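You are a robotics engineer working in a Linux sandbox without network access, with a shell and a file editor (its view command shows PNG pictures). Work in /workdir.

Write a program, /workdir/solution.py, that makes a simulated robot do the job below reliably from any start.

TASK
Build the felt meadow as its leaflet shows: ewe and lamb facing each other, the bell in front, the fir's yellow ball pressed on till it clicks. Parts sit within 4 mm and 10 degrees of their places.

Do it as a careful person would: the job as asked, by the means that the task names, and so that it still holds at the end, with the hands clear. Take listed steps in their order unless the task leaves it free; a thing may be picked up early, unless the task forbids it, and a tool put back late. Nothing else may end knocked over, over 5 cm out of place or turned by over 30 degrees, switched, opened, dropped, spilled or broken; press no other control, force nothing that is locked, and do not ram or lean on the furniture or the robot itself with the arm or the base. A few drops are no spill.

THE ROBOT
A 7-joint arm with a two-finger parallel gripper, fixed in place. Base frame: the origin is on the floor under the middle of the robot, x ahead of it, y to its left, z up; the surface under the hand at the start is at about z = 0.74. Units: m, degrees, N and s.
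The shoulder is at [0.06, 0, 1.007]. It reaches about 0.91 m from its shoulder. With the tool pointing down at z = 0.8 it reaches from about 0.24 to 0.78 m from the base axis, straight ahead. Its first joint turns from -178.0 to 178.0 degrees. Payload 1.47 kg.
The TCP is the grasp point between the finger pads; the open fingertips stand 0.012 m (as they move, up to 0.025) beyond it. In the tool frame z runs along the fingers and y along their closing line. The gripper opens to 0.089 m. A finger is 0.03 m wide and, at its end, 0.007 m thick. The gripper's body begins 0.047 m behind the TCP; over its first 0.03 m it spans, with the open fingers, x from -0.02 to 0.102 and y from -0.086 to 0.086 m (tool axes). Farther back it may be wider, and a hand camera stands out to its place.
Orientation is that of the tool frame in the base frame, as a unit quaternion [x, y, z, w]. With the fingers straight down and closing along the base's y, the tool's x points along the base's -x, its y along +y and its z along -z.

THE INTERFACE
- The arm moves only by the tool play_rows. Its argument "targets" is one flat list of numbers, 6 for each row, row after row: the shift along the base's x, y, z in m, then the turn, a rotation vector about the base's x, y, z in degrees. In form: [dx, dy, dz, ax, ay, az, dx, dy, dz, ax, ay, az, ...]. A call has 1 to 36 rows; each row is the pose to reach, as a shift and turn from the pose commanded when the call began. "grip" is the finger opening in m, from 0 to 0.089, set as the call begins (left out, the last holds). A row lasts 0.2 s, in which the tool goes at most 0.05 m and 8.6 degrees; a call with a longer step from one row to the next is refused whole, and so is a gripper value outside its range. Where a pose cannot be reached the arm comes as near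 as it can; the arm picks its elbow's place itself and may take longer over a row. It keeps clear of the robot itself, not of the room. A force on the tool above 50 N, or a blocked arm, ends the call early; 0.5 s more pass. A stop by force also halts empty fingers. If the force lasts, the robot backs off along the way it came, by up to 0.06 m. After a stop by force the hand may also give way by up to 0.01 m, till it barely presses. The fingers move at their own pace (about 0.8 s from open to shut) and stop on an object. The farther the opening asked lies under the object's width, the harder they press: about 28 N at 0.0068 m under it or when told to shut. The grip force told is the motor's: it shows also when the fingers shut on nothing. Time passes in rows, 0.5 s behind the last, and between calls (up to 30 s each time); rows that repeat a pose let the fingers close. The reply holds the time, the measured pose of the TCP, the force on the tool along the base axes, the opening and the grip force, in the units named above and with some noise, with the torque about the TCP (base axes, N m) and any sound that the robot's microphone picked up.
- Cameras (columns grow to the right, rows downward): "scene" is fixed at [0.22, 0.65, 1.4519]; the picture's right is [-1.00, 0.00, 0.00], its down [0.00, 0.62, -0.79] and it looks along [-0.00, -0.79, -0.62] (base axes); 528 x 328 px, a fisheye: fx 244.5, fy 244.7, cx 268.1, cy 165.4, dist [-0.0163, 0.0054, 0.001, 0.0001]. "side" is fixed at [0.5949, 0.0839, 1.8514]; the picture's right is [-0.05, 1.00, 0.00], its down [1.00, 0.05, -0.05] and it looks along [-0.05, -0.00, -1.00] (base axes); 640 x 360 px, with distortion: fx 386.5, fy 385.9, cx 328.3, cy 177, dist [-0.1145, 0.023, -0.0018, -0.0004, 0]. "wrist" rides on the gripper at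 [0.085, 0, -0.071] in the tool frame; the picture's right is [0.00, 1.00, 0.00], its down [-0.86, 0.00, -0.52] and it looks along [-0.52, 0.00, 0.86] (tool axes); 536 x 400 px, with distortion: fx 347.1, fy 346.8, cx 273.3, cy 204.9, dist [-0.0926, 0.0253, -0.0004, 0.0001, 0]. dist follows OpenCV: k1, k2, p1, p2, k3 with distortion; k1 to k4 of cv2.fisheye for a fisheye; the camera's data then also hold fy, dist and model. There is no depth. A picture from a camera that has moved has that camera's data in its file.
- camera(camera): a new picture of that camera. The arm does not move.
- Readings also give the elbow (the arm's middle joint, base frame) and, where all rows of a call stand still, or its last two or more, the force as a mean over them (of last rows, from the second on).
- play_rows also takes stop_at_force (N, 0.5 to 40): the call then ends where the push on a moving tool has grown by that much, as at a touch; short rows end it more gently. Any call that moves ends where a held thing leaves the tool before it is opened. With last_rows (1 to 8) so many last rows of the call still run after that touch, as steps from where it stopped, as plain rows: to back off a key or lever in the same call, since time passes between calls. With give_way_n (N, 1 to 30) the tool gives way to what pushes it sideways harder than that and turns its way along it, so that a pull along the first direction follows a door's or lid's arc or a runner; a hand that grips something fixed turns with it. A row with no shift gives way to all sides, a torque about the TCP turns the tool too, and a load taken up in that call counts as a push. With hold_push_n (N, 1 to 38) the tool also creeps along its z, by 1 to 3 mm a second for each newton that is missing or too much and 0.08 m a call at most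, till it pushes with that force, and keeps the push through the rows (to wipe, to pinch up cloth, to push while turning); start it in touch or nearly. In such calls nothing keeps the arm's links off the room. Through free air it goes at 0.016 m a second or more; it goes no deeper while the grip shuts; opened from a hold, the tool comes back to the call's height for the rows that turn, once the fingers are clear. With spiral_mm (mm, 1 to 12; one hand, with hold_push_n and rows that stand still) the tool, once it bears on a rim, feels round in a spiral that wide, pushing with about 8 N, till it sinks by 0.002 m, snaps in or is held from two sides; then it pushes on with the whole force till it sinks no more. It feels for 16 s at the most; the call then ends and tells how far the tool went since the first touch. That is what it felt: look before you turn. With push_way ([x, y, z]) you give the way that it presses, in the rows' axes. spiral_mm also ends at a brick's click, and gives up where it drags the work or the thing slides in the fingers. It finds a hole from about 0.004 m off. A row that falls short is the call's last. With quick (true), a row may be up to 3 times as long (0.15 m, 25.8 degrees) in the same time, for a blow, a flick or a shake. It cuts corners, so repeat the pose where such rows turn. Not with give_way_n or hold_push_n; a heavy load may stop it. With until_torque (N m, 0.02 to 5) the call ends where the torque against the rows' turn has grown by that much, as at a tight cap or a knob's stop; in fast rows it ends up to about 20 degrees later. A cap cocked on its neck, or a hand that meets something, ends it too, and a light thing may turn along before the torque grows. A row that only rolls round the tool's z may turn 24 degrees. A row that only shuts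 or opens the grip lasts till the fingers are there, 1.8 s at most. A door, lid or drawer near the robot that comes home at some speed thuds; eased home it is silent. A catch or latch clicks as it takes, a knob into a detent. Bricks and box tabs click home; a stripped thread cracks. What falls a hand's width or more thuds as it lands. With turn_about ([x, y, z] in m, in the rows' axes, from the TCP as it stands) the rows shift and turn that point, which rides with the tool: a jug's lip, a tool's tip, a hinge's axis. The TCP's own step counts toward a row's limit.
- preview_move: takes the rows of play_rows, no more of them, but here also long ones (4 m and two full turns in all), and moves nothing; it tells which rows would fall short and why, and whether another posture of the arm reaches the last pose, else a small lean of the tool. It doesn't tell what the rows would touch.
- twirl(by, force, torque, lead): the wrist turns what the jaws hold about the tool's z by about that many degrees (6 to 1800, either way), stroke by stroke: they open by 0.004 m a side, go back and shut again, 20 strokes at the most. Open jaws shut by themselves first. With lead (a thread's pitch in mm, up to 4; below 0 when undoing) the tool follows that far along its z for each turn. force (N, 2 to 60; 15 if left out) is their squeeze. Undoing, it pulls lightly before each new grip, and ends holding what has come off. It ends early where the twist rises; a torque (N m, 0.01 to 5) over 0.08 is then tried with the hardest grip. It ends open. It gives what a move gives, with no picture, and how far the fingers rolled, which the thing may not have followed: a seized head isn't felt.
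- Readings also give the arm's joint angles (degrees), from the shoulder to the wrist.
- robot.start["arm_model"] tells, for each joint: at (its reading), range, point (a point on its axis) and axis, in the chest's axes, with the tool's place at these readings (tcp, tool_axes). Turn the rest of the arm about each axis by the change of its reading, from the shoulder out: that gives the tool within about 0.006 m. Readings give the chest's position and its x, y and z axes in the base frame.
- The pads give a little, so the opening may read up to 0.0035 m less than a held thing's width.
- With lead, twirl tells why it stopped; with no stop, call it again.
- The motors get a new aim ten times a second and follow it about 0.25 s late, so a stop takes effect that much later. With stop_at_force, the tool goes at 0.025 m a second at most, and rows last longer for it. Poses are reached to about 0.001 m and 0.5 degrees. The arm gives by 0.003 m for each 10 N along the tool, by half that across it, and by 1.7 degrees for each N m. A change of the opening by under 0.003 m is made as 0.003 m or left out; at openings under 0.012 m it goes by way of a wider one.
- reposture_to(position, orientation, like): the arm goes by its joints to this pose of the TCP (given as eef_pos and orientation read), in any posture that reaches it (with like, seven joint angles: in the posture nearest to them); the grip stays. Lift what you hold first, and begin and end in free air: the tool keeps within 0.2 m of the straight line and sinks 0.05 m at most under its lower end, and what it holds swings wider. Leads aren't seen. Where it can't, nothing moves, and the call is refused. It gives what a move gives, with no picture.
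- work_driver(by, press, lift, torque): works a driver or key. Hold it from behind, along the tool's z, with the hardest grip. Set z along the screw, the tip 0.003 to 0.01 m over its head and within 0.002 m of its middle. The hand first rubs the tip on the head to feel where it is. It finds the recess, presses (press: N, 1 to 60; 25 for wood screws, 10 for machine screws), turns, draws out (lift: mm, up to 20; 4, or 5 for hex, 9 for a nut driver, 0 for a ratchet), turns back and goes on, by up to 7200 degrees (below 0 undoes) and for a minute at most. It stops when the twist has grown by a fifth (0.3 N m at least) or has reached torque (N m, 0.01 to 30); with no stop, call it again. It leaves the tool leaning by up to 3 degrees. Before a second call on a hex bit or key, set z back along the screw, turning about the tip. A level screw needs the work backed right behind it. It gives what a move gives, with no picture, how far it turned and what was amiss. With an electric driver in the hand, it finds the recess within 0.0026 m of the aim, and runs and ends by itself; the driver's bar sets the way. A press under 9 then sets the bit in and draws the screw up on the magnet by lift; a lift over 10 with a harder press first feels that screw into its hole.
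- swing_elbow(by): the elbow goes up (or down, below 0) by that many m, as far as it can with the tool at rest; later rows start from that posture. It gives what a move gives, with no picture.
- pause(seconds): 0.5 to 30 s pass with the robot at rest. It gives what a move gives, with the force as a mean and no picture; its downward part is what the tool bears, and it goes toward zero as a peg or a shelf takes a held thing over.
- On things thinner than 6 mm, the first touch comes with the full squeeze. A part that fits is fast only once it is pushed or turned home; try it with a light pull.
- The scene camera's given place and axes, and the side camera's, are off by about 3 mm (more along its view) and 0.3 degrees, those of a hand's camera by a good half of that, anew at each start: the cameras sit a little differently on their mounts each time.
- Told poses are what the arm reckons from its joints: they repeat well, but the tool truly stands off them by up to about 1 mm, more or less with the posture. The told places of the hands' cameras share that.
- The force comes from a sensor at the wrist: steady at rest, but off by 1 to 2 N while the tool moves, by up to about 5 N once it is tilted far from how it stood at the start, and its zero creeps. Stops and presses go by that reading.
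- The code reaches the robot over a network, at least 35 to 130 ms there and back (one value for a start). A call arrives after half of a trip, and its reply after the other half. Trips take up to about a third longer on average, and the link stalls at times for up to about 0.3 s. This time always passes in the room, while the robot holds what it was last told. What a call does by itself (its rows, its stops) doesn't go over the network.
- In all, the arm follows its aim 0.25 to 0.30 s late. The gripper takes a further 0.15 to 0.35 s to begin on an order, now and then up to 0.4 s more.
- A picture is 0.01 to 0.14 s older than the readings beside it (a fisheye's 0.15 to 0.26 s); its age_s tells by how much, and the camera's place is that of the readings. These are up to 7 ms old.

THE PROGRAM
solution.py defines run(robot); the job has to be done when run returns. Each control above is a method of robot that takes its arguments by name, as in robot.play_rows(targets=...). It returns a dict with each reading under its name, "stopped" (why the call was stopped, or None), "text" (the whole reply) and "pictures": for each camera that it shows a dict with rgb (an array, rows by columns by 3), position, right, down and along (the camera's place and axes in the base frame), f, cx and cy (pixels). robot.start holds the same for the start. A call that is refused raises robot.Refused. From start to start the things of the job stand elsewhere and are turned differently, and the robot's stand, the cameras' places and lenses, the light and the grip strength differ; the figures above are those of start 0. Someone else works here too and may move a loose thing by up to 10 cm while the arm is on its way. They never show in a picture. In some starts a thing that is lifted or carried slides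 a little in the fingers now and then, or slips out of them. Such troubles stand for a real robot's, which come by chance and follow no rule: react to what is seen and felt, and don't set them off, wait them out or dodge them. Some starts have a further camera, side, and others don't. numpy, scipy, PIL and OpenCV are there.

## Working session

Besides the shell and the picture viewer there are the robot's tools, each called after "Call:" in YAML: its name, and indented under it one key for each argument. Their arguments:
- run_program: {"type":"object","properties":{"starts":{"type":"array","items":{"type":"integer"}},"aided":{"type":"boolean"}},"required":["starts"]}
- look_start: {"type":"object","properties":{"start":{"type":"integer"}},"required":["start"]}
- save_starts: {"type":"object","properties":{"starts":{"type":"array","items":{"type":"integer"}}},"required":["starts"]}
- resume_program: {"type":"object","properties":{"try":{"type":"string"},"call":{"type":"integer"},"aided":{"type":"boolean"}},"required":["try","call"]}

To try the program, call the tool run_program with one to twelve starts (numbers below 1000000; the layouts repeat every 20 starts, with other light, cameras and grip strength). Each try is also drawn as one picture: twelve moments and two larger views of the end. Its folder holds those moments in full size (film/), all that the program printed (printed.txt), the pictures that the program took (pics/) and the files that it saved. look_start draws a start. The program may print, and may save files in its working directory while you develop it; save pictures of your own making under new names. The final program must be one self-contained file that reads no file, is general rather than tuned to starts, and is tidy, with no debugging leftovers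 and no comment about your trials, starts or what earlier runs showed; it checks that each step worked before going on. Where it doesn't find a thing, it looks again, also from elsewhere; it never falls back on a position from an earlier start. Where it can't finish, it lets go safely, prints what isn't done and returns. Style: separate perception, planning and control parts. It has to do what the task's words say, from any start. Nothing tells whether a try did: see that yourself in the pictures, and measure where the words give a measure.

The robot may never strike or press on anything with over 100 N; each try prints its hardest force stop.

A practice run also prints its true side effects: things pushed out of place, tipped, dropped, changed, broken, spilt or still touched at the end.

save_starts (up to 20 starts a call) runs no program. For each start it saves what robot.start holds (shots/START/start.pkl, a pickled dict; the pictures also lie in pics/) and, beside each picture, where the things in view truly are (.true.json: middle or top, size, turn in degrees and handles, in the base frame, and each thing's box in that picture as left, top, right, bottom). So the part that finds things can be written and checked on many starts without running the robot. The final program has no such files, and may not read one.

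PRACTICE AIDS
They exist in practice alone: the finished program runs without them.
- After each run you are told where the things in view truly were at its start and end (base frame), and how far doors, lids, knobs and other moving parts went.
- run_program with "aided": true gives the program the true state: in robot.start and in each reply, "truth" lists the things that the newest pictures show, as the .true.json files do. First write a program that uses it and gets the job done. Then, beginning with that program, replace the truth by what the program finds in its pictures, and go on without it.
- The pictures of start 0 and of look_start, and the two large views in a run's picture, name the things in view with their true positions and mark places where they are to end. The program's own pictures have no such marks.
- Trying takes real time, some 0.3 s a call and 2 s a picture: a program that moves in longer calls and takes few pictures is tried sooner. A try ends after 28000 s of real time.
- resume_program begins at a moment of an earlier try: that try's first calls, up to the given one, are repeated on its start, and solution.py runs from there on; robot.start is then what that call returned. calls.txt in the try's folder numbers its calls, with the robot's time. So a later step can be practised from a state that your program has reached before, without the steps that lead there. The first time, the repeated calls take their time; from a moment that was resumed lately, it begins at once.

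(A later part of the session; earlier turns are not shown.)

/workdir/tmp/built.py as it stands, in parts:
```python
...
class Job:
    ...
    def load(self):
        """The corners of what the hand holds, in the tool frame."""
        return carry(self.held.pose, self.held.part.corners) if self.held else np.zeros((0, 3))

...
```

Call:
run_program:
  starts: [623,624,625,626,627,628,629,630,631,632,633,634]
  aided: false

```text
start 623: the program ran to its end; ended at 861 s after 528 calls; force stops 0; side effects: none; picture: runs/067_start623/film.png
truly, at the start (base frame, m): meadow slab middle [0.456, 0.318, 0.761], turned 140.0 degrees; black leg middle [0.235, 0.288, 0.779], turned -45.0 degrees; black leg middle [0.266, 0.257, 0.779], turned -45.0 degrees; black leg middle [0.298, 0.226, 0.779], turned -45.0 degrees; ewe body middle [0.257, 0.604, 0.785], turned 141.0 degrees; ewe head middle [0.12, 0.538, 0.759], turned -104.0 degrees; bell collar middle [0.258, 0.457, 0.76], turned -35.0 degrees; brown leg middle [0.339, 0.185, 0.774], turned -45.0 degrees; brown leg middle [0.37, 0.154, 0.774], turned -45.0 degrees; brown leg middle [0.401, 0.122, 0.774], turned -45.0 degrees; brown leg middle [0.432, 0.091, 0.774], turned -45.0 degrees; lamb body middle [0.53, -0.041, 0.775], turned 160.0 degrees; lamb head middle [0.081, 0.45, 0.761], turned -42.0 degrees; fir trunk middle [0.53, 0.092, 0.816], turned -45.0 degrees; largest fir tier middle [0.64, 0.089, 0.759], turned -45.0 degrees; large fir tier middle [0.64, 0.209, 0.759], turned -45.0 degrees
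truly, at the end (base frame, m): meadow slab middle [0.456, 0.318, 0.761], turned 140.0 degrees; black leg middle [0.521, 0.219, 0.785], turned -40.0 degrees; black leg middle [0.503, 0.27, 0.785], turned -70.0 degrees; black leg middle [0.486, 0.249, 0.785], turned -54.0 degrees; ewe body middle [0.513, 0.244, 0.838], turned 140.0 degrees; ewe head middle [0.485, 0.268, 0.877], turned 139.0 degrees; bell collar middle [0.489, 0.265, 0.859], turned 140.0 degrees; tail pompom middle [0.539, 0.223, 0.86], turned 101.0 degrees; lamb body middle [0.452, 0.373, 0.818], turned -40.0 degrees; lamb head middle [0.477, 0.352, 0.844], turned -40.0 degrees; fir trunk middle [0.347, 0.363, 0.822], turned 5.0 degrees; largest fir tier middle [0.348, 0.362, 0.805], turned 8.0 degrees; large fir tier middle [0.347, 0.363, 0.825], turned -18.0 degrees; small fir tier middle [0.348, 0.363, 0.845], turned -101.0 degrees; smallest fir tier middle [0.348, 0.363, 0.865], turned -15.0 degrees; felt top ball middle [0.348, 0.363, 0.885], turned 2.0 degrees
truly, parts that move: red buttons drawer slides from 0 (shut) to 129 (open) mm: 0 at the start, 0 to 0 on the way, 0 at the end; red beads drawer slides from 0 (shut) to 129 (open) mm: 0 at the start, 0 to 0 on the way, 0 at the end
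The meadow is built.

start 624: the program ran to its end; ended at 817 s after 518 calls; force stops 0; side effects: none; picture: runs/067_start624/film.png
truly, at the start (base frame, m): meadow slab middle [0.46, 0.276, 0.761], turned -45.0 degrees; black leg middle [0.24, 0.284, 0.779], turned -45.0 degrees; black leg middle [0.271, 0.253, 0.779], turned -45.0 degrees; black leg middle [0.302, 0.221, 0.779], turned -45.0 degrees; black leg middle [0.333, 0.19, 0.779], turned -45.0 degrees; ewe body middle [0.284, 0.569, 0.785], turned -19.0 degrees; ewe head middle [0.176, 0.529, 0.756], turned 41.0 degrees; bell collar middle [0.294, 0.422, 0.76], turned -35.0 degrees; tail pompom middle [0.29, 0.364, 0.757], turned -8.0 degrees; brown leg middle [0.374, 0.149, 0.774], turned -45.0 degrees; brown leg middle [0.405, 0.118, 0.774], turned -45.0 degrees; brown leg middle [0.436, 0.087, 0.774], turned -45.0 degrees; brown leg middle [0.467, 0.056, 0.774], turned -45.0 degrees; lamb body middle [0.571, -0.115, 0.775], turned 66.0 degrees; lamb head middle [0.207, 0.339, 0.761], turned -60.0 degrees; fir trunk middle [0.566, 0.057, 0.816], turned -45.0 degrees
truly, at the end (base frame, m): meadow slab middle [0.46, 0.276, 0.761], turned -45.0 degrees; black leg middle [0.384, 0.36, 0.785], turned -60.0 degrees; black leg middle [0.403, 0.379, 0.785], turned -30.0 degrees; black leg middle [0.417, 0.328, 0.785], turned -44.0 degrees; black leg middle [0.436, 0.347, 0.785], turned -30.0 degrees; ewe body middle [0.411, 0.353, 0.838], turned -45.0 degrees; ewe head middle [0.436, 0.328, 0.877], turned -45.0 degrees; bell collar middle [0.433, 0.331, 0.859], turned -45.0 degrees; tail pompom middle [0.386, 0.377, 0.86], turned -15.0 degrees; lamb body middle [0.458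, 0.22, 0.818], turned 136.0 degrees; lamb head middle [0.434, 0.243, 0.844], turned 136.0 degrees; fir trunk middle [0.563, 0.222, 0.822], turned -30.0 degrees; largest fir tier middle [0.564, 0.222, 0.805], turned -25.0 degrees; large fir tier middle [0.564, 0.222, 0.825], turned -38.0 degrees; small fir tier middle [0.564, 0.222, 0.845], turned 100.0 degrees; smallest fir tier middle [0.564, 0.222, 0.865], turned -151.0 degrees
The meadow is built.

start 625: the program ran to its end; ended at 895 s after 547 calls; force stops 0; side effects: none; picture: runs/067_start625/film.png
truly, at the start (base frame, m): meadow slab middle [0.566, 0.311, 0.761], turned -45.0 degrees; black leg middle [0.346, 0.319, 0.779], turned -45.0 degrees; black leg middle [0.377, 0.288, 0.779], turned -45.0 degrees; black leg middle [0.408, 0.257, 0.779], turned -45.0 degrees; black leg middle [0.439, 0.226, 0.779], turned -45.0 degrees; ewe body middle [0.418, 0.582, 0.785], turned 47.0 degrees; ewe head middle [0.337, 0.505, 0.763], turned 106.0 degrees; bell collar middle [0.4, 0.457, 0.76], turned -35.0 degrees; tail pompom middle [0.445, 0.531, 0.757], turned 22.0 degrees; lamb body middle [0.622, 0.015, 0.775], turned 17.0 degrees; lamb head middle [0.264, 0.397, 0.761], turned 123.0 degrees; fir trunk middle [0.672, 0.092, 0.816], turned -45.0 degrees; largest fir tier middle [0.781, 0.089, 0.759], turned -45.0 degrees; large fir tier middle [0.804, 0.216, 0.759], turned 27.0 degrees; small fir tier middle [0.887, 0.111, 0.756], turned 175.0 degrees; smallest fir tier middle [0.704, 0.128, 0.759], turned 175.0 degrees
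truly, at the end (base frame, m): meadow slab middle [0.566, 0.311, 0.761], turned -45.0 degrees; black leg middle [0.49, 0.396, 0.785], turned -60.0 degrees; black leg middle [0.509, 0.415, 0.785], turned -45.0 degrees; black leg middle [0.523, 0.363, 0.785], turned -45.0 degrees; black leg middle [0.542, 0.383, 0.785], turned -15.0 degrees; ewe body middle [0.517, 0.389, 0.838], turned -45.0 degrees; ewe head middle [0.543, 0.364, 0.877], turned -45.0 degrees; bell collar middle [0.539, 0.367, 0.859], turned -45.0 degrees; tail pompom middle [0.492, 0.413, 0.86], turned 13.0 degrees; brown leg middle [0.581, 0.253, 0.78], turned -31.0 degrees; lamb body middle [0.565, 0.256, 0.818], turned 135.0 degrees; lamb head middle [0.542, 0.28, 0.844], turned 135.0 degrees; fir trunk middle [0.67, 0.257, 0.822], turned -39.0 degrees; largest fir tier middle [0.669, 0.258, 0.805], turned -36.0 degrees; large fir tier middle [0.669, 0.258, 0.825], turned 38.0 degrees; small fir tier middle [0.67, 0.258, 0.845], turned -174.0 degrees
The meadow is built.

start 626: the program ran to its end; ended at 1674 s after 832 calls; force stops 0; side effects: fm lamb on the floor; picture: runs/067_start626/film.png
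truly, at the start (base frame, m): meadow slab middle [0.495, 0.311, 0.761], turned -45.0 degrees; black leg middle [0.275, 0.319, 0.779], turned -45.0 degrees; black leg middle [0.306, 0.288, 0.779], turned -45.0 degrees; black leg middle [0.337, 0.257, 0.779], turned -45.0 degrees; black leg middle [0.368, 0.226, 0.779], turned -45.0 degrees; ewe body middle [0.35, 0.555, 0.785], turned -37.0 degrees; ewe head middle [0.179, 0.475, 0.763], turned -14.0 degrees; bell collar middle [0.329, 0.457, 0.76], turned -35.0 degrees; tail pompom middle [0.297, 0.413, 0.757], turned 4.0 degrees; brown leg middle [0.409, 0.185, 0.774], turned -45.0 degrees; brown leg middle [0.44, 0.154, 0.774], turned -45.0 degrees; brown leg middle [0.472, 0.123, 0.774], turned -45.0 degrees; brown leg middle [0.503, 0.091, 0.774], turned -45.0 degrees; lamb body middle [0.594, -0.044, 0.775], turned 156.0 degrees; lamb head middle [0.272, 0.621, 0.757], turned -72.0 degrees; fir trunk middle [0.601, 0.092, 0.816], turned -45.0 degrees
truly, at the end (base frame, m): meadow slab middle [0.495, 0.311, 0.761], turned -45.0 degrees; black leg middle [0.42, 0.395, 0.785], turned -60.0 degrees; black leg middle [0.439, 0.415, 0.785], turned -45.0 degrees; black leg middle [0.452, 0.363, 0.785], turned -45.0 degrees; black leg middle [0.471, 0.382, 0.785], turned -30.0 degrees; ewe body middle [0.446, 0.389, 0.838], turned -45.0 degrees; ewe head middle [0.179, 0.475, 0.763], turned -14.0 degrees; bell collar middle [0.329, 0.457, 0.76], turned -35.0 degrees; tail pompom middle [0.297, 0.413, 0.757], turned 4.0 degrees; brown leg middle [0.472, 0.263, 0.78], turned -47.0 degrees; brown leg middle [0.486, 0.278, 0.78], turned 1.0 degrees; brown leg middle [0.496, 0.239, 0.78], turned -30.0 degrees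; brown leg middle [0.511, 0.253, 0.78], turned -30.0 degrees; lamb body middle [0.264, -0.137, 0.026], turned 79.0 degrees; lamb head middle [0.273, 0.622, 0.757], turned -72.0 degrees; fir trunk middle [0.601, 0.092, 0.816], turned -45.0 degrees
Trouble with the lamb's body: stopped in row 4: the held thing left the tool; the commanded pose is now the measured one
Trouble with the lamb's body: the lamb's body is not where it was
Trouble with the lamb's body: the lamb's body is not where it was
Trouble with the lamb's body: the lamb's body is not where it was
Trouble with the lamb's body: the lamb's body is not where it was
Trouble with the lamb's body: the lamb's body is not where it was
Trouble with the lamb's body: the lamb's body is not where it was
Trouble with the lamb's body: the lamb's body is not to be seen
Trouble with the lamb's body: the lamb's body is not where it was
Trouble with the lamb's body: the lamb's body is not where it was
Trouble with the lamb's body: the lamb's body is not where it was
Trouble with the lamb's body: the lamb's body is not where it was
Trouble with the lamb's body: the lamb's body is not where it was
Trouble with the lamb's body: the lamb's body is not where it was
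Trouble with the lamb's body: the lamb's body is not where it was
Trouble with the lamb's body: the lamb's body is not where it was
Trouble with the lamb's body: the lamb's body is not where it was
Trouble with the lamb's body: the lamb's body is not where it was
Trouble with the lamb's body: the lamb's body is not where it was
Trouble with the lamb's body: the lamb's body is not to be seen
Stopped: the lamb's body could not be put in its place
Not done: lamb's body, tail pompom, collar, ewe's head, lamb's head, trunk, largest tier, large tier, small tier, smallest tier, yellow ball

start 627: the program ran to its end; ended at 836 s after 520 calls; force stops 0; side effects: none; picture: runs/067_start627/film.png
truly, at the start (base frame, m): meadow slab middle [0.566, 0.311, 0.761], turned -45.0 degrees; black leg middle [0.346, 0.319, 0.779], turned -45.0 degrees; black leg middle [0.377, 0.288, 0.779], turned -45.0 degrees; black leg middle [0.408, 0.257, 0.779], turned -45.0 degrees; black leg middle [0.439, 0.226, 0.779], turned -45.0 degrees; ewe body middle [0.375, 0.598, 0.785], turned -167.0 degrees; ewe head middle [0.256, 0.494, 0.763], turned -40.0 degrees; bell collar middle [0.4, 0.457, 0.76], turned -35.0 degrees; tail pompom middle [0.457, 0.509, 0.757], turned -154.0 degrees; brown leg middle [0.48, 0.185, 0.774], turned -45.0 degrees; brown leg middle [0.511, 0.154, 0.774], turned -45.0 degrees; brown leg middle [0.542, 0.123, 0.774], turned -45.0 degrees; brown leg middle [0.573, 0.091, 0.774], turned -45.0 degrees; lamb body middle [0.737, -0.021, 0.775], turned 88.0 degrees; lamb head middle [0.354, 0.393, 0.761], turned 134.0 degrees; fir trunk middle [0.672, 0.092, 0.816], turned -45.0 degrees
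truly, at the end (base frame, m): meadow slab middle [0.566, 0.311, 0.761], turned -45.0 degrees; black leg middle [0.49, 0.396, 0.785], turned -60.0 degrees; black leg middle [0.509, 0.415, 0.785], turned -45.0 degrees; black leg middle [0.523, 0.363, 0.785], turned -45.0 degrees; black leg middle [0.542, 0.382, 0.785], turned -16.0 degrees; ewe body middle [0.517, 0.389, 0.838], turned -45.0 degrees; ewe head middle [0.542, 0.364, 0.877], turned -45.0 degrees; bell collar middle [0.539, 0.367, 0.859], turned -45.0 degrees; tail pompom middle [0.493, 0.414, 0.86], turned -161.0 degrees; lamb body middle [0.564, 0.257, 0.818], turned 135.0 degrees; lamb head middle [0.542, 0.28, 0.844], turned 136.0 degrees; fir trunk middle [0.669, 0.257, 0.822], turned -30.0 degrees; largest fir tier middle [0.669, 0.257, 0.805], turned -27.0 degrees; large fir tier middle [0.669, 0.257, 0.825], turned 86.0 degrees; small fir tier middle [0.669, 0.257, 0.845], turned 80.0 degrees; smallest fir tier middle [0.669, 0.257, 0.865], turned 107.0 degrees
The meadow is built.

start 628: the program ran to its end; ended at 890 s after 570 calls; force stops 0; side effects: none; picture: runs/067_start628/film.png
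truly, at the start (base frame, m): meadow slab middle [0.459, 0.347, 0.761], turned -45.0 degrees; black leg middle [0.24, 0.354, 0.779], turned -45.0 degrees; black leg middle [0.271, 0.323, 0.779], turned -45.0 degrees; black leg middle [0.302, 0.292, 0.779], turned -45.0 degrees; black leg middle [0.333, 0.261, 0.779], turned -45.0 degrees; ewe body middle [0.267, 0.648, 0.785], turned 171.0 degrees; ewe head middle [0.358, 0.558, 0.763], turned 10.0 degrees; bell collar middle [0.294, 0.492, 0.76], turned -35.0 degrees; tail pompom middle [0.093, 0.543, 0.748], turned 38.0 degrees; brown leg middle [0.374, 0.22, 0.774], turned -45.0 degrees; brown leg middle [0.405, 0.189, 0.774], turned -45.0 degrees; brown leg middle [0.436, 0.158, 0.774], turned -45.0 degrees; brown leg middle [0.467, 0.127, 0.774], turned -45.0 degrees; lamb body middle [0.513, 0.015, 0.775], turned -89.0 degrees; lamb head middle [0.184, 0.434, 0.761], turned -119.0 degrees; fir trunk middle [0.566, 0.127, 0.816], turned -45.0 degrees
truly, at the end (base frame, m): meadow slab middle [0.459, 0.347, 0.761], turned -45.0 degrees; black leg middle [0.384, 0.431, 0.785], turned -60.0 degrees; black leg middle [0.403, 0.45, 0.785], turned -45.0 degrees; black leg middle [0.416, 0.398, 0.785], turned -44.0 degrees; black leg middle [0.436, 0.418, 0.785], turned -45.0 degrees; ewe body middle [0.41, 0.424, 0.838], turned -45.0 degrees; ewe head middle [0.436, 0.399, 0.877], turned -46.0 degrees; bell collar middle [0.433, 0.402, 0.859], turned -45.0 degrees; tail pompom middle [0.386, 0.448, 0.86], turned -43.0 degrees; brown leg middle [0.451, 0.313, 0.78], turned 0.0 degrees; brown leg middle [0.461, 0.274, 0.78], turned -29.0 degrees; brown leg middle [0.475, 0.289, 0.78], turned -30.0 degrees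; lamb body middle [0.459, 0.291, 0.818], turned 135.0 degrees; lamb head middle [0.436, 0.314, 0.844], turned 135.0 degrees; fir trunk middle [0.564, 0.292, 0.822], turned -31.0 degrees; largest fir tier middle [0.564, 0.292, 0.805], turned -29.0 degrees
Trouble with the smallest tier: the grip on the smallest tier is not as planned
The meadow is built.

start 629: the program ran to its end; ended at 905 s after 566 calls; force stops 0; side effects: none; picture: runs/067_start629/film.png
truly, at the start (base frame, m): meadow slab middle [0.429, -0.088, 0.761], turned 89.0 degrees; black leg middle [0.32, 0.081, 0.779], turned -90.0 degrees; black leg middle [0.32, 0.037, 0.779], turned -90.0 degrees; black leg middle [0.32, -0.007, 0.779], turned -90.0 degrees; black leg middle [0.32, -0.051, 0.779], turned -90.0 degrees; ewe body middle [0.543, 0.236, 0.785], turned -103.0 degrees; ewe head middle [0.453, 0.216, 0.763], turned -102.0 degrees; bell collar middle [0.456, 0.14, 0.76], turned -80.0 degrees; tail pompom middle [0.56, 0.101, 0.757], turned -142.0 degrees; brown leg middle [0.32, -0.109, 0.774], turned -90.0 degrees; brown leg middle [0.32, -0.153, 0.774], turned -90.0 degrees; brown leg middle [0.32, -0.197, 0.774], turned -90.0 degrees; brown leg middle [0.32, -0.241, 0.774], turned -90.0 degrees; lamb body middle [0.276, -0.363, 0.775], turned -48.0 degrees; lamb head middle [0.371, 0.274, 0.761], turned 118.0 degrees; fir trunk middle [0.39, -0.31, 0.816], turned -90.0 degrees
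truly, at the end (base frame, m): meadow slab middle [0.429, -0.088, 0.761], turned 89.0 degrees; black leg middle [0.42, -0.201, 0.785], turned -137.0 degrees; black leg middle [0.393, -0.2, 0.785], turned -91.0 degrees; black leg middle [0.422, -0.155, 0.785], turned -106.0 degrees; black leg middle [0.394, -0.154, 0.785], turned -106.0 degrees; ewe body middle [0.408, -0.178, 0.838], turned 89.0 degrees; ewe head middle [0.408, -0.142, 0.877], turned 90.0 degrees; bell collar middle [0.408, -0.147, 0.859], turned 89.0 degrees; tail pompom middle [0.407, -0.212, 0.86], turned 168.0 degrees; brown leg middle [0.479, -0.071, 0.78], turned -76.0 degrees; brown leg middle [0.459, -0.071, 0.78], turned -76.0 degrees; brown leg middle [0.48, -0.037, 0.78], turned -46.0 degrees; brown leg middle [0.46, -0.036, 0.78], turned -77.0 degrees; lamb body middle [0.47, -0.05, 0.818], turned -92.0 degrees; lamb head middle [0.469, -0.083, 0.844], turned -91.0 degrees; fir trunk middle [0.396, 0.025, 0.822], turned -48.0 degrees
The meadow is built.

start 630: the program ran to its end; ended at 846 s after 520 calls; force stops 0; side effects: none; picture: runs/067_start630/film.png
truly, at the start (base frame, m): meadow slab middle [0.46, 0.276, 0.761], turned -45.0 degrees; black leg middle [0.24, 0.284, 0.779], turned -45.0 degrees; black leg middle [0.271, 0.253, 0.779], turned -45.0 degrees; black leg middle [0.302, 0.221, 0.779], turned -45.0 degrees; black leg middle [0.333, 0.19, 0.779], turned -45.0 degrees; ewe body middle [0.268, 0.539, 0.785], turned 141.0 degrees; ewe head middle [0.124, 0.431, 0.763], turned -73.0 degrees; bell collar middle [0.294, 0.422, 0.76], turned -35.0 degrees; tail pompom middle [0.235, 0.441, 0.757], turned 128.0 degrees; brown leg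 middle [0.374, 0.149, 0.774], turned -45.0 degrees; brown leg middle [0.405, 0.118, 0.774], turned -45.0 degrees; brown leg middle [0.436, 0.087, 0.774], turned -45.0 degrees; brown leg middle [0.467, 0.056, 0.774], turned -45.0 degrees; lamb body middle [0.573, -0.081, 0.775], turned -62.0 degrees; lamb head middle [0.175, 0.375, 0.761], turned 158.0 degrees; fir trunk middle [0.566, 0.057, 0.816], turned -45.0 degrees
truly, at the end (base frame, m): meadow slab middle [0.46, 0.276, 0.761], turned -45.0 degrees; black leg middle [0.384, 0.36, 0.785], turned -59.0 degrees; black leg middle [0.403, 0.379, 0.785], turned -30.0 degrees; black leg middle [0.417, 0.328, 0.785], turned -45.0 degrees; ewe body middle [0.41, 0.354, 0.838], turned -44.0 degrees; ewe head middle [0.436, 0.329, 0.877], turned -46.0 degrees; bell collar middle [0.433, 0.332, 0.859], turned -45.0 degrees; tail pompom middle [0.386, 0.378, 0.86], turned 110.0 degrees; lamb body middle [0.459, 0.221, 0.818], turned 135.0 degrees; lamb head middle [0.436, 0.244, 0.844], turned 135.0 degrees; fir trunk middle [0.564, 0.222, 0.822], turned -31.0 degrees; largest fir tier middle [0.563, 0.222, 0.805], turned -22.0 degrees; large fir tier middle [0.564, 0.221, 0.825], turned -40.0 degrees; small fir tier middle [0.564, 0.222, 0.845], turned -121.0 degrees; smallest fir tier middle [0.564, 0.222, 0.865], turned -67.0 degrees; felt top ball middle [0.564, 0.222, 0.885], turned -96.0 degrees
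The meadow is built.

start 631: the program ran to its end; ended at 802 s after 523 calls; force stops 0; side effects: none; picture: runs/067_start631/film.png
truly, at the start (base frame, m): meadow slab middle [0.566, 0.382, 0.761], turned -45.0 degrees; black leg middle [0.346, 0.39, 0.779], turned -45.0 degrees; black leg middle [0.377, 0.359, 0.779], turned -45.0 degrees; black leg middle [0.408, 0.327, 0.779], turned -45.0 degrees; black leg middle [0.439, 0.296, 0.779], turned -45.0 degrees; ewe body middle [0.421, 0.626, 0.785], turned -37.0 degrees; ewe head middle [0.235, 0.55, 0.763], turned -40.0 degrees; bell collar middle [0.4, 0.528, 0.76], turned -35.0 degrees; tail pompom middle [0.346, 0.585, 0.757], turned 24.0 degrees; brown leg middle [0.48, 0.255, 0.774], turned -45.0 degrees; brown leg middle [0.511, 0.224, 0.774], turned -45.0 degrees; brown leg middle [0.542, 0.193, 0.774], turned -45.0 degrees; brown leg middle [0.573, 0.162, 0.774], turned -45.0 degrees; lamb body middle [0.644, 0.048, 0.775], turned -2.0 degrees; lamb head middle [0.331, 0.498, 0.761], turned -22.0 degrees; fir trunk middle [0.672, 0.163, 0.816], turned -45.0 degrees
truly, at the end (base frame, m): meadow slab middle [0.566, 0.382, 0.761], turned -45.0 degrees; black leg middle [0.49, 0.466, 0.785], turned -60.0 degrees; black leg middle [0.509, 0.485, 0.785], turned -31.0 degrees; black leg middle [0.523, 0.434, 0.785], turned -45.0 degrees; black leg middle [0.542, 0.453, 0.785], turned -30.0 degrees; ewe body middle [0.516, 0.46, 0.838], turned -45.0 degrees; ewe head middle [0.542, 0.435, 0.877], turned -46.0 degrees; bell collar middle [0.539, 0.438, 0.859], turned -45.0 degrees; tail pompom middle [0.492, 0.484, 0.86], turned 13.0 degrees; lamb body middle [0.564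, 0.327, 0.818], turned 135.0 degrees; lamb head middle [0.542, 0.35, 0.844], turned 135.0 degrees; fir trunk middle [0.669, 0.328, 0.822], turned -30.0 degrees; largest fir tier middle [0.669, 0.327, 0.805], turned -36.0 degrees; large fir tier middle [0.669, 0.327, 0.825], turned -41.0 degrees; small fir tier middle [0.669, 0.328, 0.845], turned -57.0 degrees; smallest fir tier middle [0.669, 0.328, 0.865], turned 141.0 degrees
Trouble with the largest tier: the largest tier is not where it was
The meadow is built.

start 632: the program ran to its end; ended at 903 s after 546 calls; force stops 0; side effects: none; picture: runs/067_start632/film.png
truly, at the start (base frame, m): meadow slab middle [0.621, 0.3, 0.761], turned 138.0 degrees; black leg middle [0.381, 0.284, 0.779], turned -45.0 degrees; black leg middle [0.412, 0.253, 0.779], turned -45.0 degrees; black leg middle [0.443, 0.222, 0.779], turned -45.0 degrees; black leg middle [0.474, 0.19, 0.779], turned -45.0 degrees; ewe body middle [0.41, 0.557, 0.785], turned -53.0 degrees; ewe head middle [0.381, 0.457, 0.763], turned 125.0 degrees; bell collar middle [0.435, 0.422, 0.76], turned -35.0 degrees; tail pompom middle [0.485, 0.43, 0.757], turned -49.0 degrees; brown leg middle [0.515, 0.149, 0.774], turned -45.0 degrees; brown leg middle [0.547, 0.118, 0.774], turned -45.0 degrees; brown leg middle [0.578, 0.087, 0.774], turned -45.0 degrees; brown leg middle [0.609, 0.056, 0.774], turned -45.0 degrees; lamb body middle [0.792, -0.082, 0.77], turned 11.0 degrees; lamb head middle [0.264, 0.425, 0.761], turned 122.0 degrees; fir trunk middle [0.707, 0.057, 0.816], turned -45.0 degrees
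truly, at the end (base frame, m): meadow slab middle [0.621, 0.3, 0.761], turned 138.0 degrees; black leg middle [0.7, 0.22, 0.785], turned -71.0 degrees; black leg middle [0.682, 0.2, 0.785], turned -27.0 degrees; black leg middle [0.666, 0.25, 0.785], turned -57.0 degrees; black leg middle [0.648, 0.23, 0.785], turned -41.0 degrees; ewe body middle [0.675, 0.225, 0.838], turned 138.0 degrees; ewe head middle [0.649, 0.249, 0.877], turned 137.0 degrees; bell collar middle [0.652, 0.246, 0.859], turned 137.0 degrees; tail pompom middle [0.7, 0.202, 0.86], turned -64.0 degrees; brown leg middle [0.641, 0.349, 0.78], turned -28.0 degrees; brown leg middle [0.627, 0.334, 0.78], turned -42.0 degrees; brown leg middle [0.615, 0.373, 0.78], turned -10.0 degrees; brown leg middle [0.601, 0.357, 0.78], turned -29.0 degrees; lamb body middle [0.619, 0.355, 0.818], turned -42.0 degrees; lamb head middle [0.644, 0.333, 0.844], turned -41.0 degrees; fir trunk middle [0.514, 0.349, 0.822], turned -12.0 degrees
The meadow is built.

start 633: the program ran to its end; ended at 834 s after 529 calls; force stops 0; side effects: none; picture: runs/067_start633/film.png
truly, at the start (base frame, m): meadow slab middle [0.602, 0.374, 0.761], turned -48.0 degrees; black leg middle [0.381, 0.354, 0.779], turned -45.0 degrees; black leg middle [0.412, 0.323, 0.779], turned -45.0 degrees; black leg middle [0.443, 0.292, 0.779], turned -45.0 degrees; black leg middle [0.474, 0.261, 0.779], turned -45.0 degrees; ewe body middle [0.451, 0.607, 0.785], turned -27.0 degrees; ewe head middle [0.275, 0.548, 0.754], turned 47.0 degrees; bell collar middle [0.435, 0.492, 0.76], turned -35.0 degrees; tail pompom middle [0.32, 0.394, 0.757], turned -45.0 degrees; brown leg middle [0.515, 0.22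, 0.774], turned -45.0 degrees; brown leg middle [0.547, 0.189, 0.774], turned -45.0 degrees; brown leg middle [0.578, 0.158, 0.774], turned -45.0 degrees; brown leg middle [0.609, 0.127, 0.774], turned -45.0 degrees; lamb body middle [0.653, 0.031, 0.775], turned -176.0 degrees; lamb head middle [0.28, 0.452, 0.761], turned 27.0 degrees; fir trunk middle [0.707, 0.128, 0.816], turned -45.0 degrees
truly, at the end (base frame, m): meadow slab middle [0.602, 0.374, 0.761], turned -48.0 degrees; black leg middle [0.532, 0.462, 0.785], turned -70.0 degrees; black leg middle [0.552, 0.48, 0.785], turned -18.0 degrees; black leg middle [0.562, 0.428, 0.785], turned -34.0 degrees; black leg middle [0.583, 0.446, 0.785], turned -34.0 degrees; ewe body middle [0.558, 0.454, 0.838], turned -48.0 degrees; ewe head middle [0.582, 0.427, 0.877], turned -49.0 degrees; bell collar middle [0.579, 0.431, 0.859], turned -49.0 degrees; tail pompom middle [0.535, 0.48, 0.86], turned -56.0 degrees; brown leg middle [0.577, 0.327, 0.78], turned -49.0 degrees; brown leg middle [0.592, 0.341, 0.78], turned -5.0 degrees; lamb body middle [0.598, 0.318, 0.818], turned 131.0 degrees; lamb head middle [0.576, 0.342, 0.844], turned 132.0 degrees; fir trunk middle [0.703, 0.313, 0.822], turned 0.0 degrees; largest fir tier middle [0.704, 0.313, 0.805], turned -33.0 degrees; large fir tier middle [0.703, 0.313, 0.825], turned -126.0 degrees
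The meadow is built.

start 634: the program ran to its end; ended at 865 s after 558 calls; force stops 0; side effects: none; picture: runs/067_start634/film.png
truly, at the start (base frame, m): meadow slab middle [0.566, 0.241, 0.761], turned -45.0 degrees; black leg middle [0.346, 0.248, 0.779], turned -45.0 degrees; black leg middle [0.377, 0.217, 0.779], turned -45.0 degrees; black leg middle [0.408, 0.186, 0.779], turned -45.0 degrees; black leg middle [0.439, 0.155, 0.779], turned -45.0 degrees; ewe body middle [0.384, 0.535, 0.785], turned 134.0 degrees; ewe head middle [0.257, 0.419, 0.763], turned 134.0 degrees; bell collar middle [0.4, 0.386, 0.76], turned -35.0 degrees; tail pompom middle [0.352, 0.313, 0.757], turned -108.0 degrees; brown leg middle [0.48, 0.114, 0.774], turned -45.0 degrees; brown leg middle [0.511, 0.083, 0.774], turned -45.0 degrees; brown leg middle [0.542, 0.052, 0.774], turned -45.0 degrees; brown leg middle [0.573, 0.021, 0.774], turned -45.0 degrees; lamb body middle [0.688, -0.098, 0.775], turned 122.0 degrees; lamb head middle [0.237, 0.331, 0.761], turned 137.0 degrees; fir trunk middle [0.672, 0.021, 0.816], turned -45.0 degrees
truly, at the end (base frame, m): meadow slab middle [0.566, 0.241, 0.761], turned -45.0 degrees; black leg middle [0.49, 0.325, 0.785], turned -83.0 degrees; black leg middle [0.509, 0.344, 0.785], turned -15.0 degrees; black leg middle [0.523, 0.292, 0.785], turned -30.0 degrees; black leg middle [0.542, 0.312, 0.785], turned -31.0 degrees; ewe body middle [0.517, 0.318, 0.838], turned -45.0 degrees; ewe head middle [0.542, 0.293, 0.877], turned -46.0 degrees; bell collar middle [0.539, 0.296, 0.859], turned -45.0 degrees; tail pompom middle [0.493, 0.342, 0.86], turned -128.0 degrees; lamb body middle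 [0.565, 0.185, 0.818], turned 136.0 degrees; lamb head middle [0.541, 0.208, 0.844], turned 136.0 degrees; fir trunk middle [0.67, 0.186, 0.822], turned -31.0 degrees; largest fir tier middle [0.67, 0.186, 0.805], turned -23.0 degrees; large fir tier middle [0.67, 0.186, 0.825], turned -98.0 degrees; small fir tier middle [0.67, 0.187, 0.845], turned -119.0 degrees; smallest fir tier middle [0.67, 0.187, 0.865], turned -108.0 degrees
Trouble with the ewe's body: stopped in row 11: the held thing left the tool; the commanded pose is now the measured one
The meadow is built.
```

```bash
cd /workdir; ls runs/067_start626 runs/067_start626/film; grep -n "left the tool" -B8 -A3 runs/067_start626/calls.txt | cut -c1-220 | head -60
```

```text
runs/067_start626:
calls.txt
film
film.png
pics
printed.txt
solution.py

runs/067_start626/film:
00_0s.png
01_73s.png
02_108s.png
03_174s.png
04_243s.png
05_380s.png
06_553s.png
07_808s.png
08_968s.png
09_1192s.png
10_1396s.png
11_1674s.png
```

View /workdir/runs/067_start626/film.png

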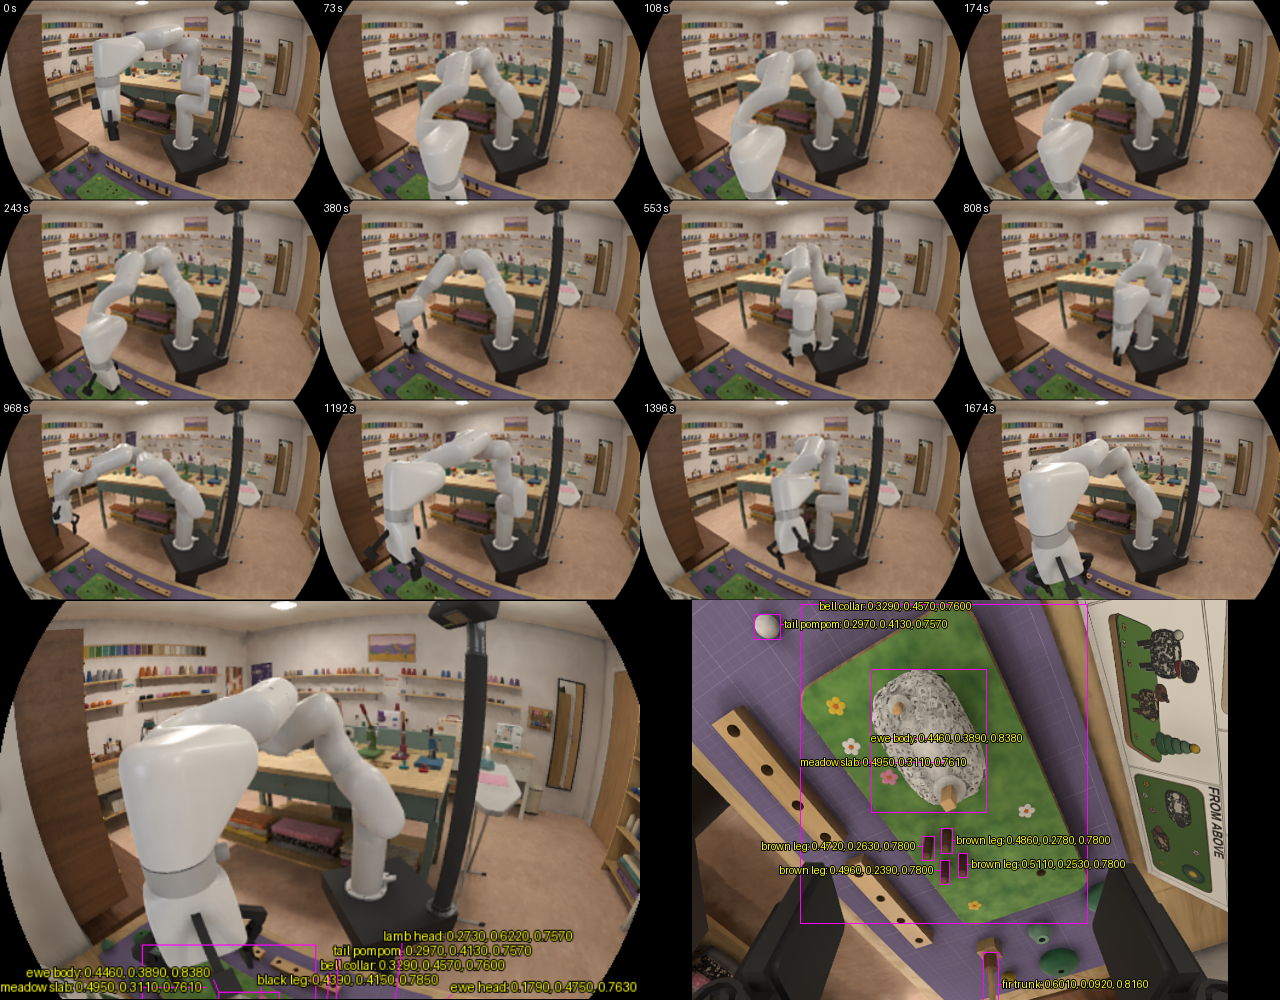

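```bash
cd /workdir && head -c 1500 runs/067_start626/calls.txt; echo; ls runs/067_start626/pics | head -60 | tr '\n' ' '; awk 'NR>=215 && NR<=275' runs/067_start626/calls.txt | cut -c1-200
```

```text
1 1.2 s play_rows
2 6.5 s play_rows
3 6.6 s camera
4 9.2 s play_rows
5 9.3 s camera
6 11.0 s play_rows
7 11.2 s camera
8 12.9 s play_rows
9 13.0 s camera
10 14.7 s play_rows
11 14.8 s camera
12 16.5 s play_rows
13 16.7 s camera
14 20.5 s play_rows
15 20.6 s camera
16 23.8 s play_rows
17 23.9 s camera
18 27.0 s play_rows
19 27.3 s camera
20 55.8 s play_rows
21 57.9 s play_rows
22 58.0 s camera
23 59.9 s play_rows
24 60.9 s play_rows
25 62.8 s play_rows
26 64.3 s play_rows
27 65.7 s play_rows
28 67.2 s play_rows
29 69.5 s play_rows
30 69.7 s camera
31 71.8 s play_rows
32 73.2 s play_rows
33 74.3 s play_rows
34 75.3 s play_rows
35 76.4 s play_rows
36 79.2 s play_rows
37 80.5 s play_rows
38 81.8 s play_rows
39 84.9 s play_rows
40 86.6 s play_rows
41 86.7 s camera
42 88.8 s play_rows
43 90.4 s play_rows
44 90.6 s camera
45 92.4 s play_rows
46 93.4 s play_rows
47 95.3 s play_rows
48 96.3 s play_rows
49 97.4 s play_rows
50 98.9 s play_rows
51 100.3 s play_rows
52 101.8 s play_rows
53 104.1 s play_rows
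54 104.2 s camera
55 106.3 s play_rows
56 107.8 s play_rows
57 110.7 s play_rows
58 112.1 s play_rows
59 113.4 s play_rows
60 116.6 s play_rows
61 118.2 s play_rows
62 118.4 s camera
63 120.4 s play_rows
64 122.4 s play_rows
65 122.5 s camera
66 124.4 s play_rows
67 125.4 s play_rows
68 127.3 s play_rows
69 128.3 s play_rows
70 129.4 s play_rows
71 130.4 s play_rows
72 131.9 s play_rows
73 133.3 s play_rows
74 134.8 s play_rows
75 137.0 s play_rows
76 137.1 s camera
77 139.2 s play_row
000_scene.json 000_scene.png 000_side.json 000_side.png 000_wrist.json 000_wrist.png 004_wrist.json 004_wrist.png 006_wrist.json 006_wrist.png 008_wrist.json 008_wrist.png 011_wrist.json 011_wrist.png 013_wrist.json 013_wrist.png 015_wrist.json 015_wrist.png 018_wrist.json 018_wrist.png 020_wrist.json 020_wrist.png 023_wrist.json 023_wrist.png 027_wrist.json 027_wrist.png 037_wrist.json 037_wrist.png 051_wrist.json 051_wrist.png 055_wrist.json 055_wrist.png 067_wrist.json 067_wrist.png 077_wrist.json 077_wrist.png 080_wrist.json 080_wrist.png 093_wrist.json 093_wrist.png 104_wrist.json 104_wrist.png 108_wrist.json 108_wrist.png 117_wrist.json 117_wrist.png 130_wrist.json 130_wrist.png 133_wrist.json 133_wrist.png 142_wrist.json 142_wrist.png 156_wrist.json 156_wrist.png 159_wrist.json 159_wrist.png 168_wrist.json 168_wrist.png 178_wrist.json 178_wrist.png 215 350.9 s play_rows
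216 353.5 s play_rows
217 354.7 s play_rows
218 356.0 s play_rows
219 359.4 s play_rows
220 360.6 s play_rows
221 360.8 s camera
222 364.3 s play_rows
223 364.5 s camera
224 366.8 s play_rows
225 369.6 s play_rows
226 369.8 s camera
227 372.5 s play_rows
228 374.3 s play_rows
229 376.2 s play_rows
230 377.6 s play_rows
231 379.6 s play_rows
232 381.3 s play_rows
233 382.5 s play_rows
234 383.8 s play_rows
235 385.7 s play_rows
236 387.6 s play_rows
237 387.7 s camera
238 391.5 s play_rows
239 391.6 s camera
240 393.3 s play_rows
241 393.4 s camera
242 395.2 s play_rows
243 395.4 s camera
244 397.3 s play_rows
245 397.4 s camera
246 399.5 s play_rows
247 399.7 s camera
248 401.8 s play_rows
249 402.0 s camera
250 411.4 s play_rows
251 411.5 s camera
252 415.8 s play_rows
253 419.3 s play_rows
254 419.4 s camera
255 423.2 s play_rows
256 423.3 s camera
257 457.1 s play_rows
258 457.3 s camera
259 460.2 s play_rows
260 462.2 s play_rows
261 462.3 s camera
262 466.1 s play_rows
263 466.2 s camera
264 468.3 s play_rows
265 468.4 s camera
266 470.2 s play_rows
267 470.3 s camera
268 472.1 s play_rows
269 472.2 s camera
270 474.0 s play_rows
271 474.1 s camera
272 476.0 s play_rows
273 476.2 s camera
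274 494.4 s play_rows
275 494.6 s camera
```

```bash
cd /workdir && python - <<'E'
import glob, json, cv2, numpy as np
fs = sorted(glob.glob('runs/067_start626/pics/*_wrist.png'))
print(len(fs))
for i,f in enumerate(fs[36:52],36):
    j=json.load(open(f.replace('.png','.json')))
    print(i,f.split('/')[-1], np.round(j['position'],3), np.round(j['along'],2), j.get('time'))
ims=[cv2.resize(cv2.imread(f),None,fx=.75,fy=.75) for f in fs[41:50]]
for im,f in zip(ims,fs[41:50]): cv2.putText(im,f.split('/')[-1][:3],(5,20),0,.7,(0,255,255),2)
cv2.imwrite('tmp/a.png',np.vstack([np.hstack(ims[i:i+3]) for i in (0,3,6)]))
E
```

```text
325
36 246_wrist.png [0.413 0.419 0.952] [ 0.35 -0.37 -0.86] None
37 256_wrist.png [0.488 0.49  1.005] [-0.21 -0.49 -0.85] None
38 258_wrist.png [0.646 0.012 0.918] [-0.33 -0.33 -0.88] None
39 261_wrist.png [ 0.668 -0.079  0.915] [-0.47  0.21 -0.85] None
40 273_wrist.png [ 0.625 -0.094  1.032] [-0.12  0.17 -0.98] None
41 275_wrist.png [ 6.320e-01 -1.000e-03  1.032e+00] [-0.14 -0.14 -0.98] None
42 277_wrist.png [0.686 0.049 1.079] [-0. -0. -1.] None
43 279_wrist.png [0.578 0.154 1.078] [ 0.  0. -1.] None
44 281_wrist.png [0.459 0.274 1.079] [ 0.  0. -1.] None
45 283_wrist.png [0.338 0.395 1.078] [-0.  0. -1.] None
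46 286_wrist.png [0.218 0.516 1.078] [-0. -0. -1.] None
47 288_wrist.png [0.372 0.365 1.027] [-0.07 -0.46 -0.88] None
48 291_wrist.png [0.415 0.237 1.031] [-0.21  0.04 -0.98] None
49 294_wrist.png [0.355 0.308 1.032] [-0.   -0.21 -0.98] None
50 297_wrist.png [ 0.536 -0.005  0.916] [-0.44  0.16 -0.88] None
51 300_wrist.png [ 0.502 -0.02   1.032] [-0.14  0.15 -0.98] None
```

View /workdir/tmp/a.png

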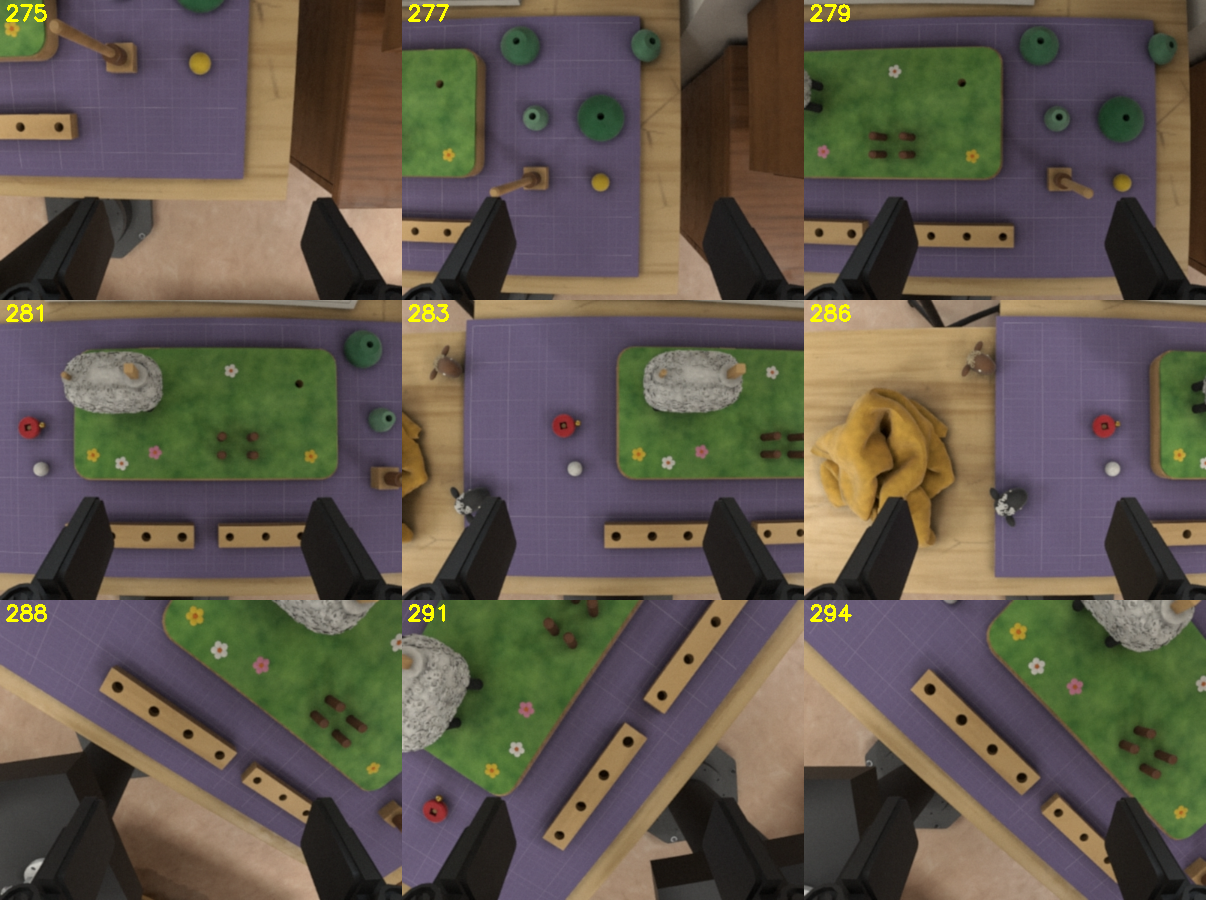

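```bash
cd /workdir && python - <<'E'
import glob, json, cv2, numpy as np
ims=[]
for s in range(623,635):
    if s==626: continue
    im=cv2.imread(f'runs/067_start{s}/film.png')[600:1000,692:1228]
    fs=sorted(glob.glob(f'runs/067_start{s}/pics/*_wrist.png'), key=lambda f:int(f.split('/')[-1].split('_')[0]))
    # the widest of the last views (final look round the slab)
    best=None
    for f in fs[-8:]:
        j=json.load(open(f.replace('.png','.json')))
        if j['position'][2]>1.02 and abs(j['along'][2])>0.9: best=f
    im=cv2.imread(best or fs[-1])
    im=cv2.resize(im,None,fx=.8,fy=.8,interpolation=cv2.INTER_AREA)
    cv2.putText(im,str(s),(5,22),0,.8,(0,255,255),2)
    ims.append(im)
ims.append(np.zeros_like(ims[0]))
cv2.imwrite('tmp/a.png',np.vstack([np.hstack(ims[i:i+3]) for i in (0,3,6,9)]))
E
```

```text
(no output)
```

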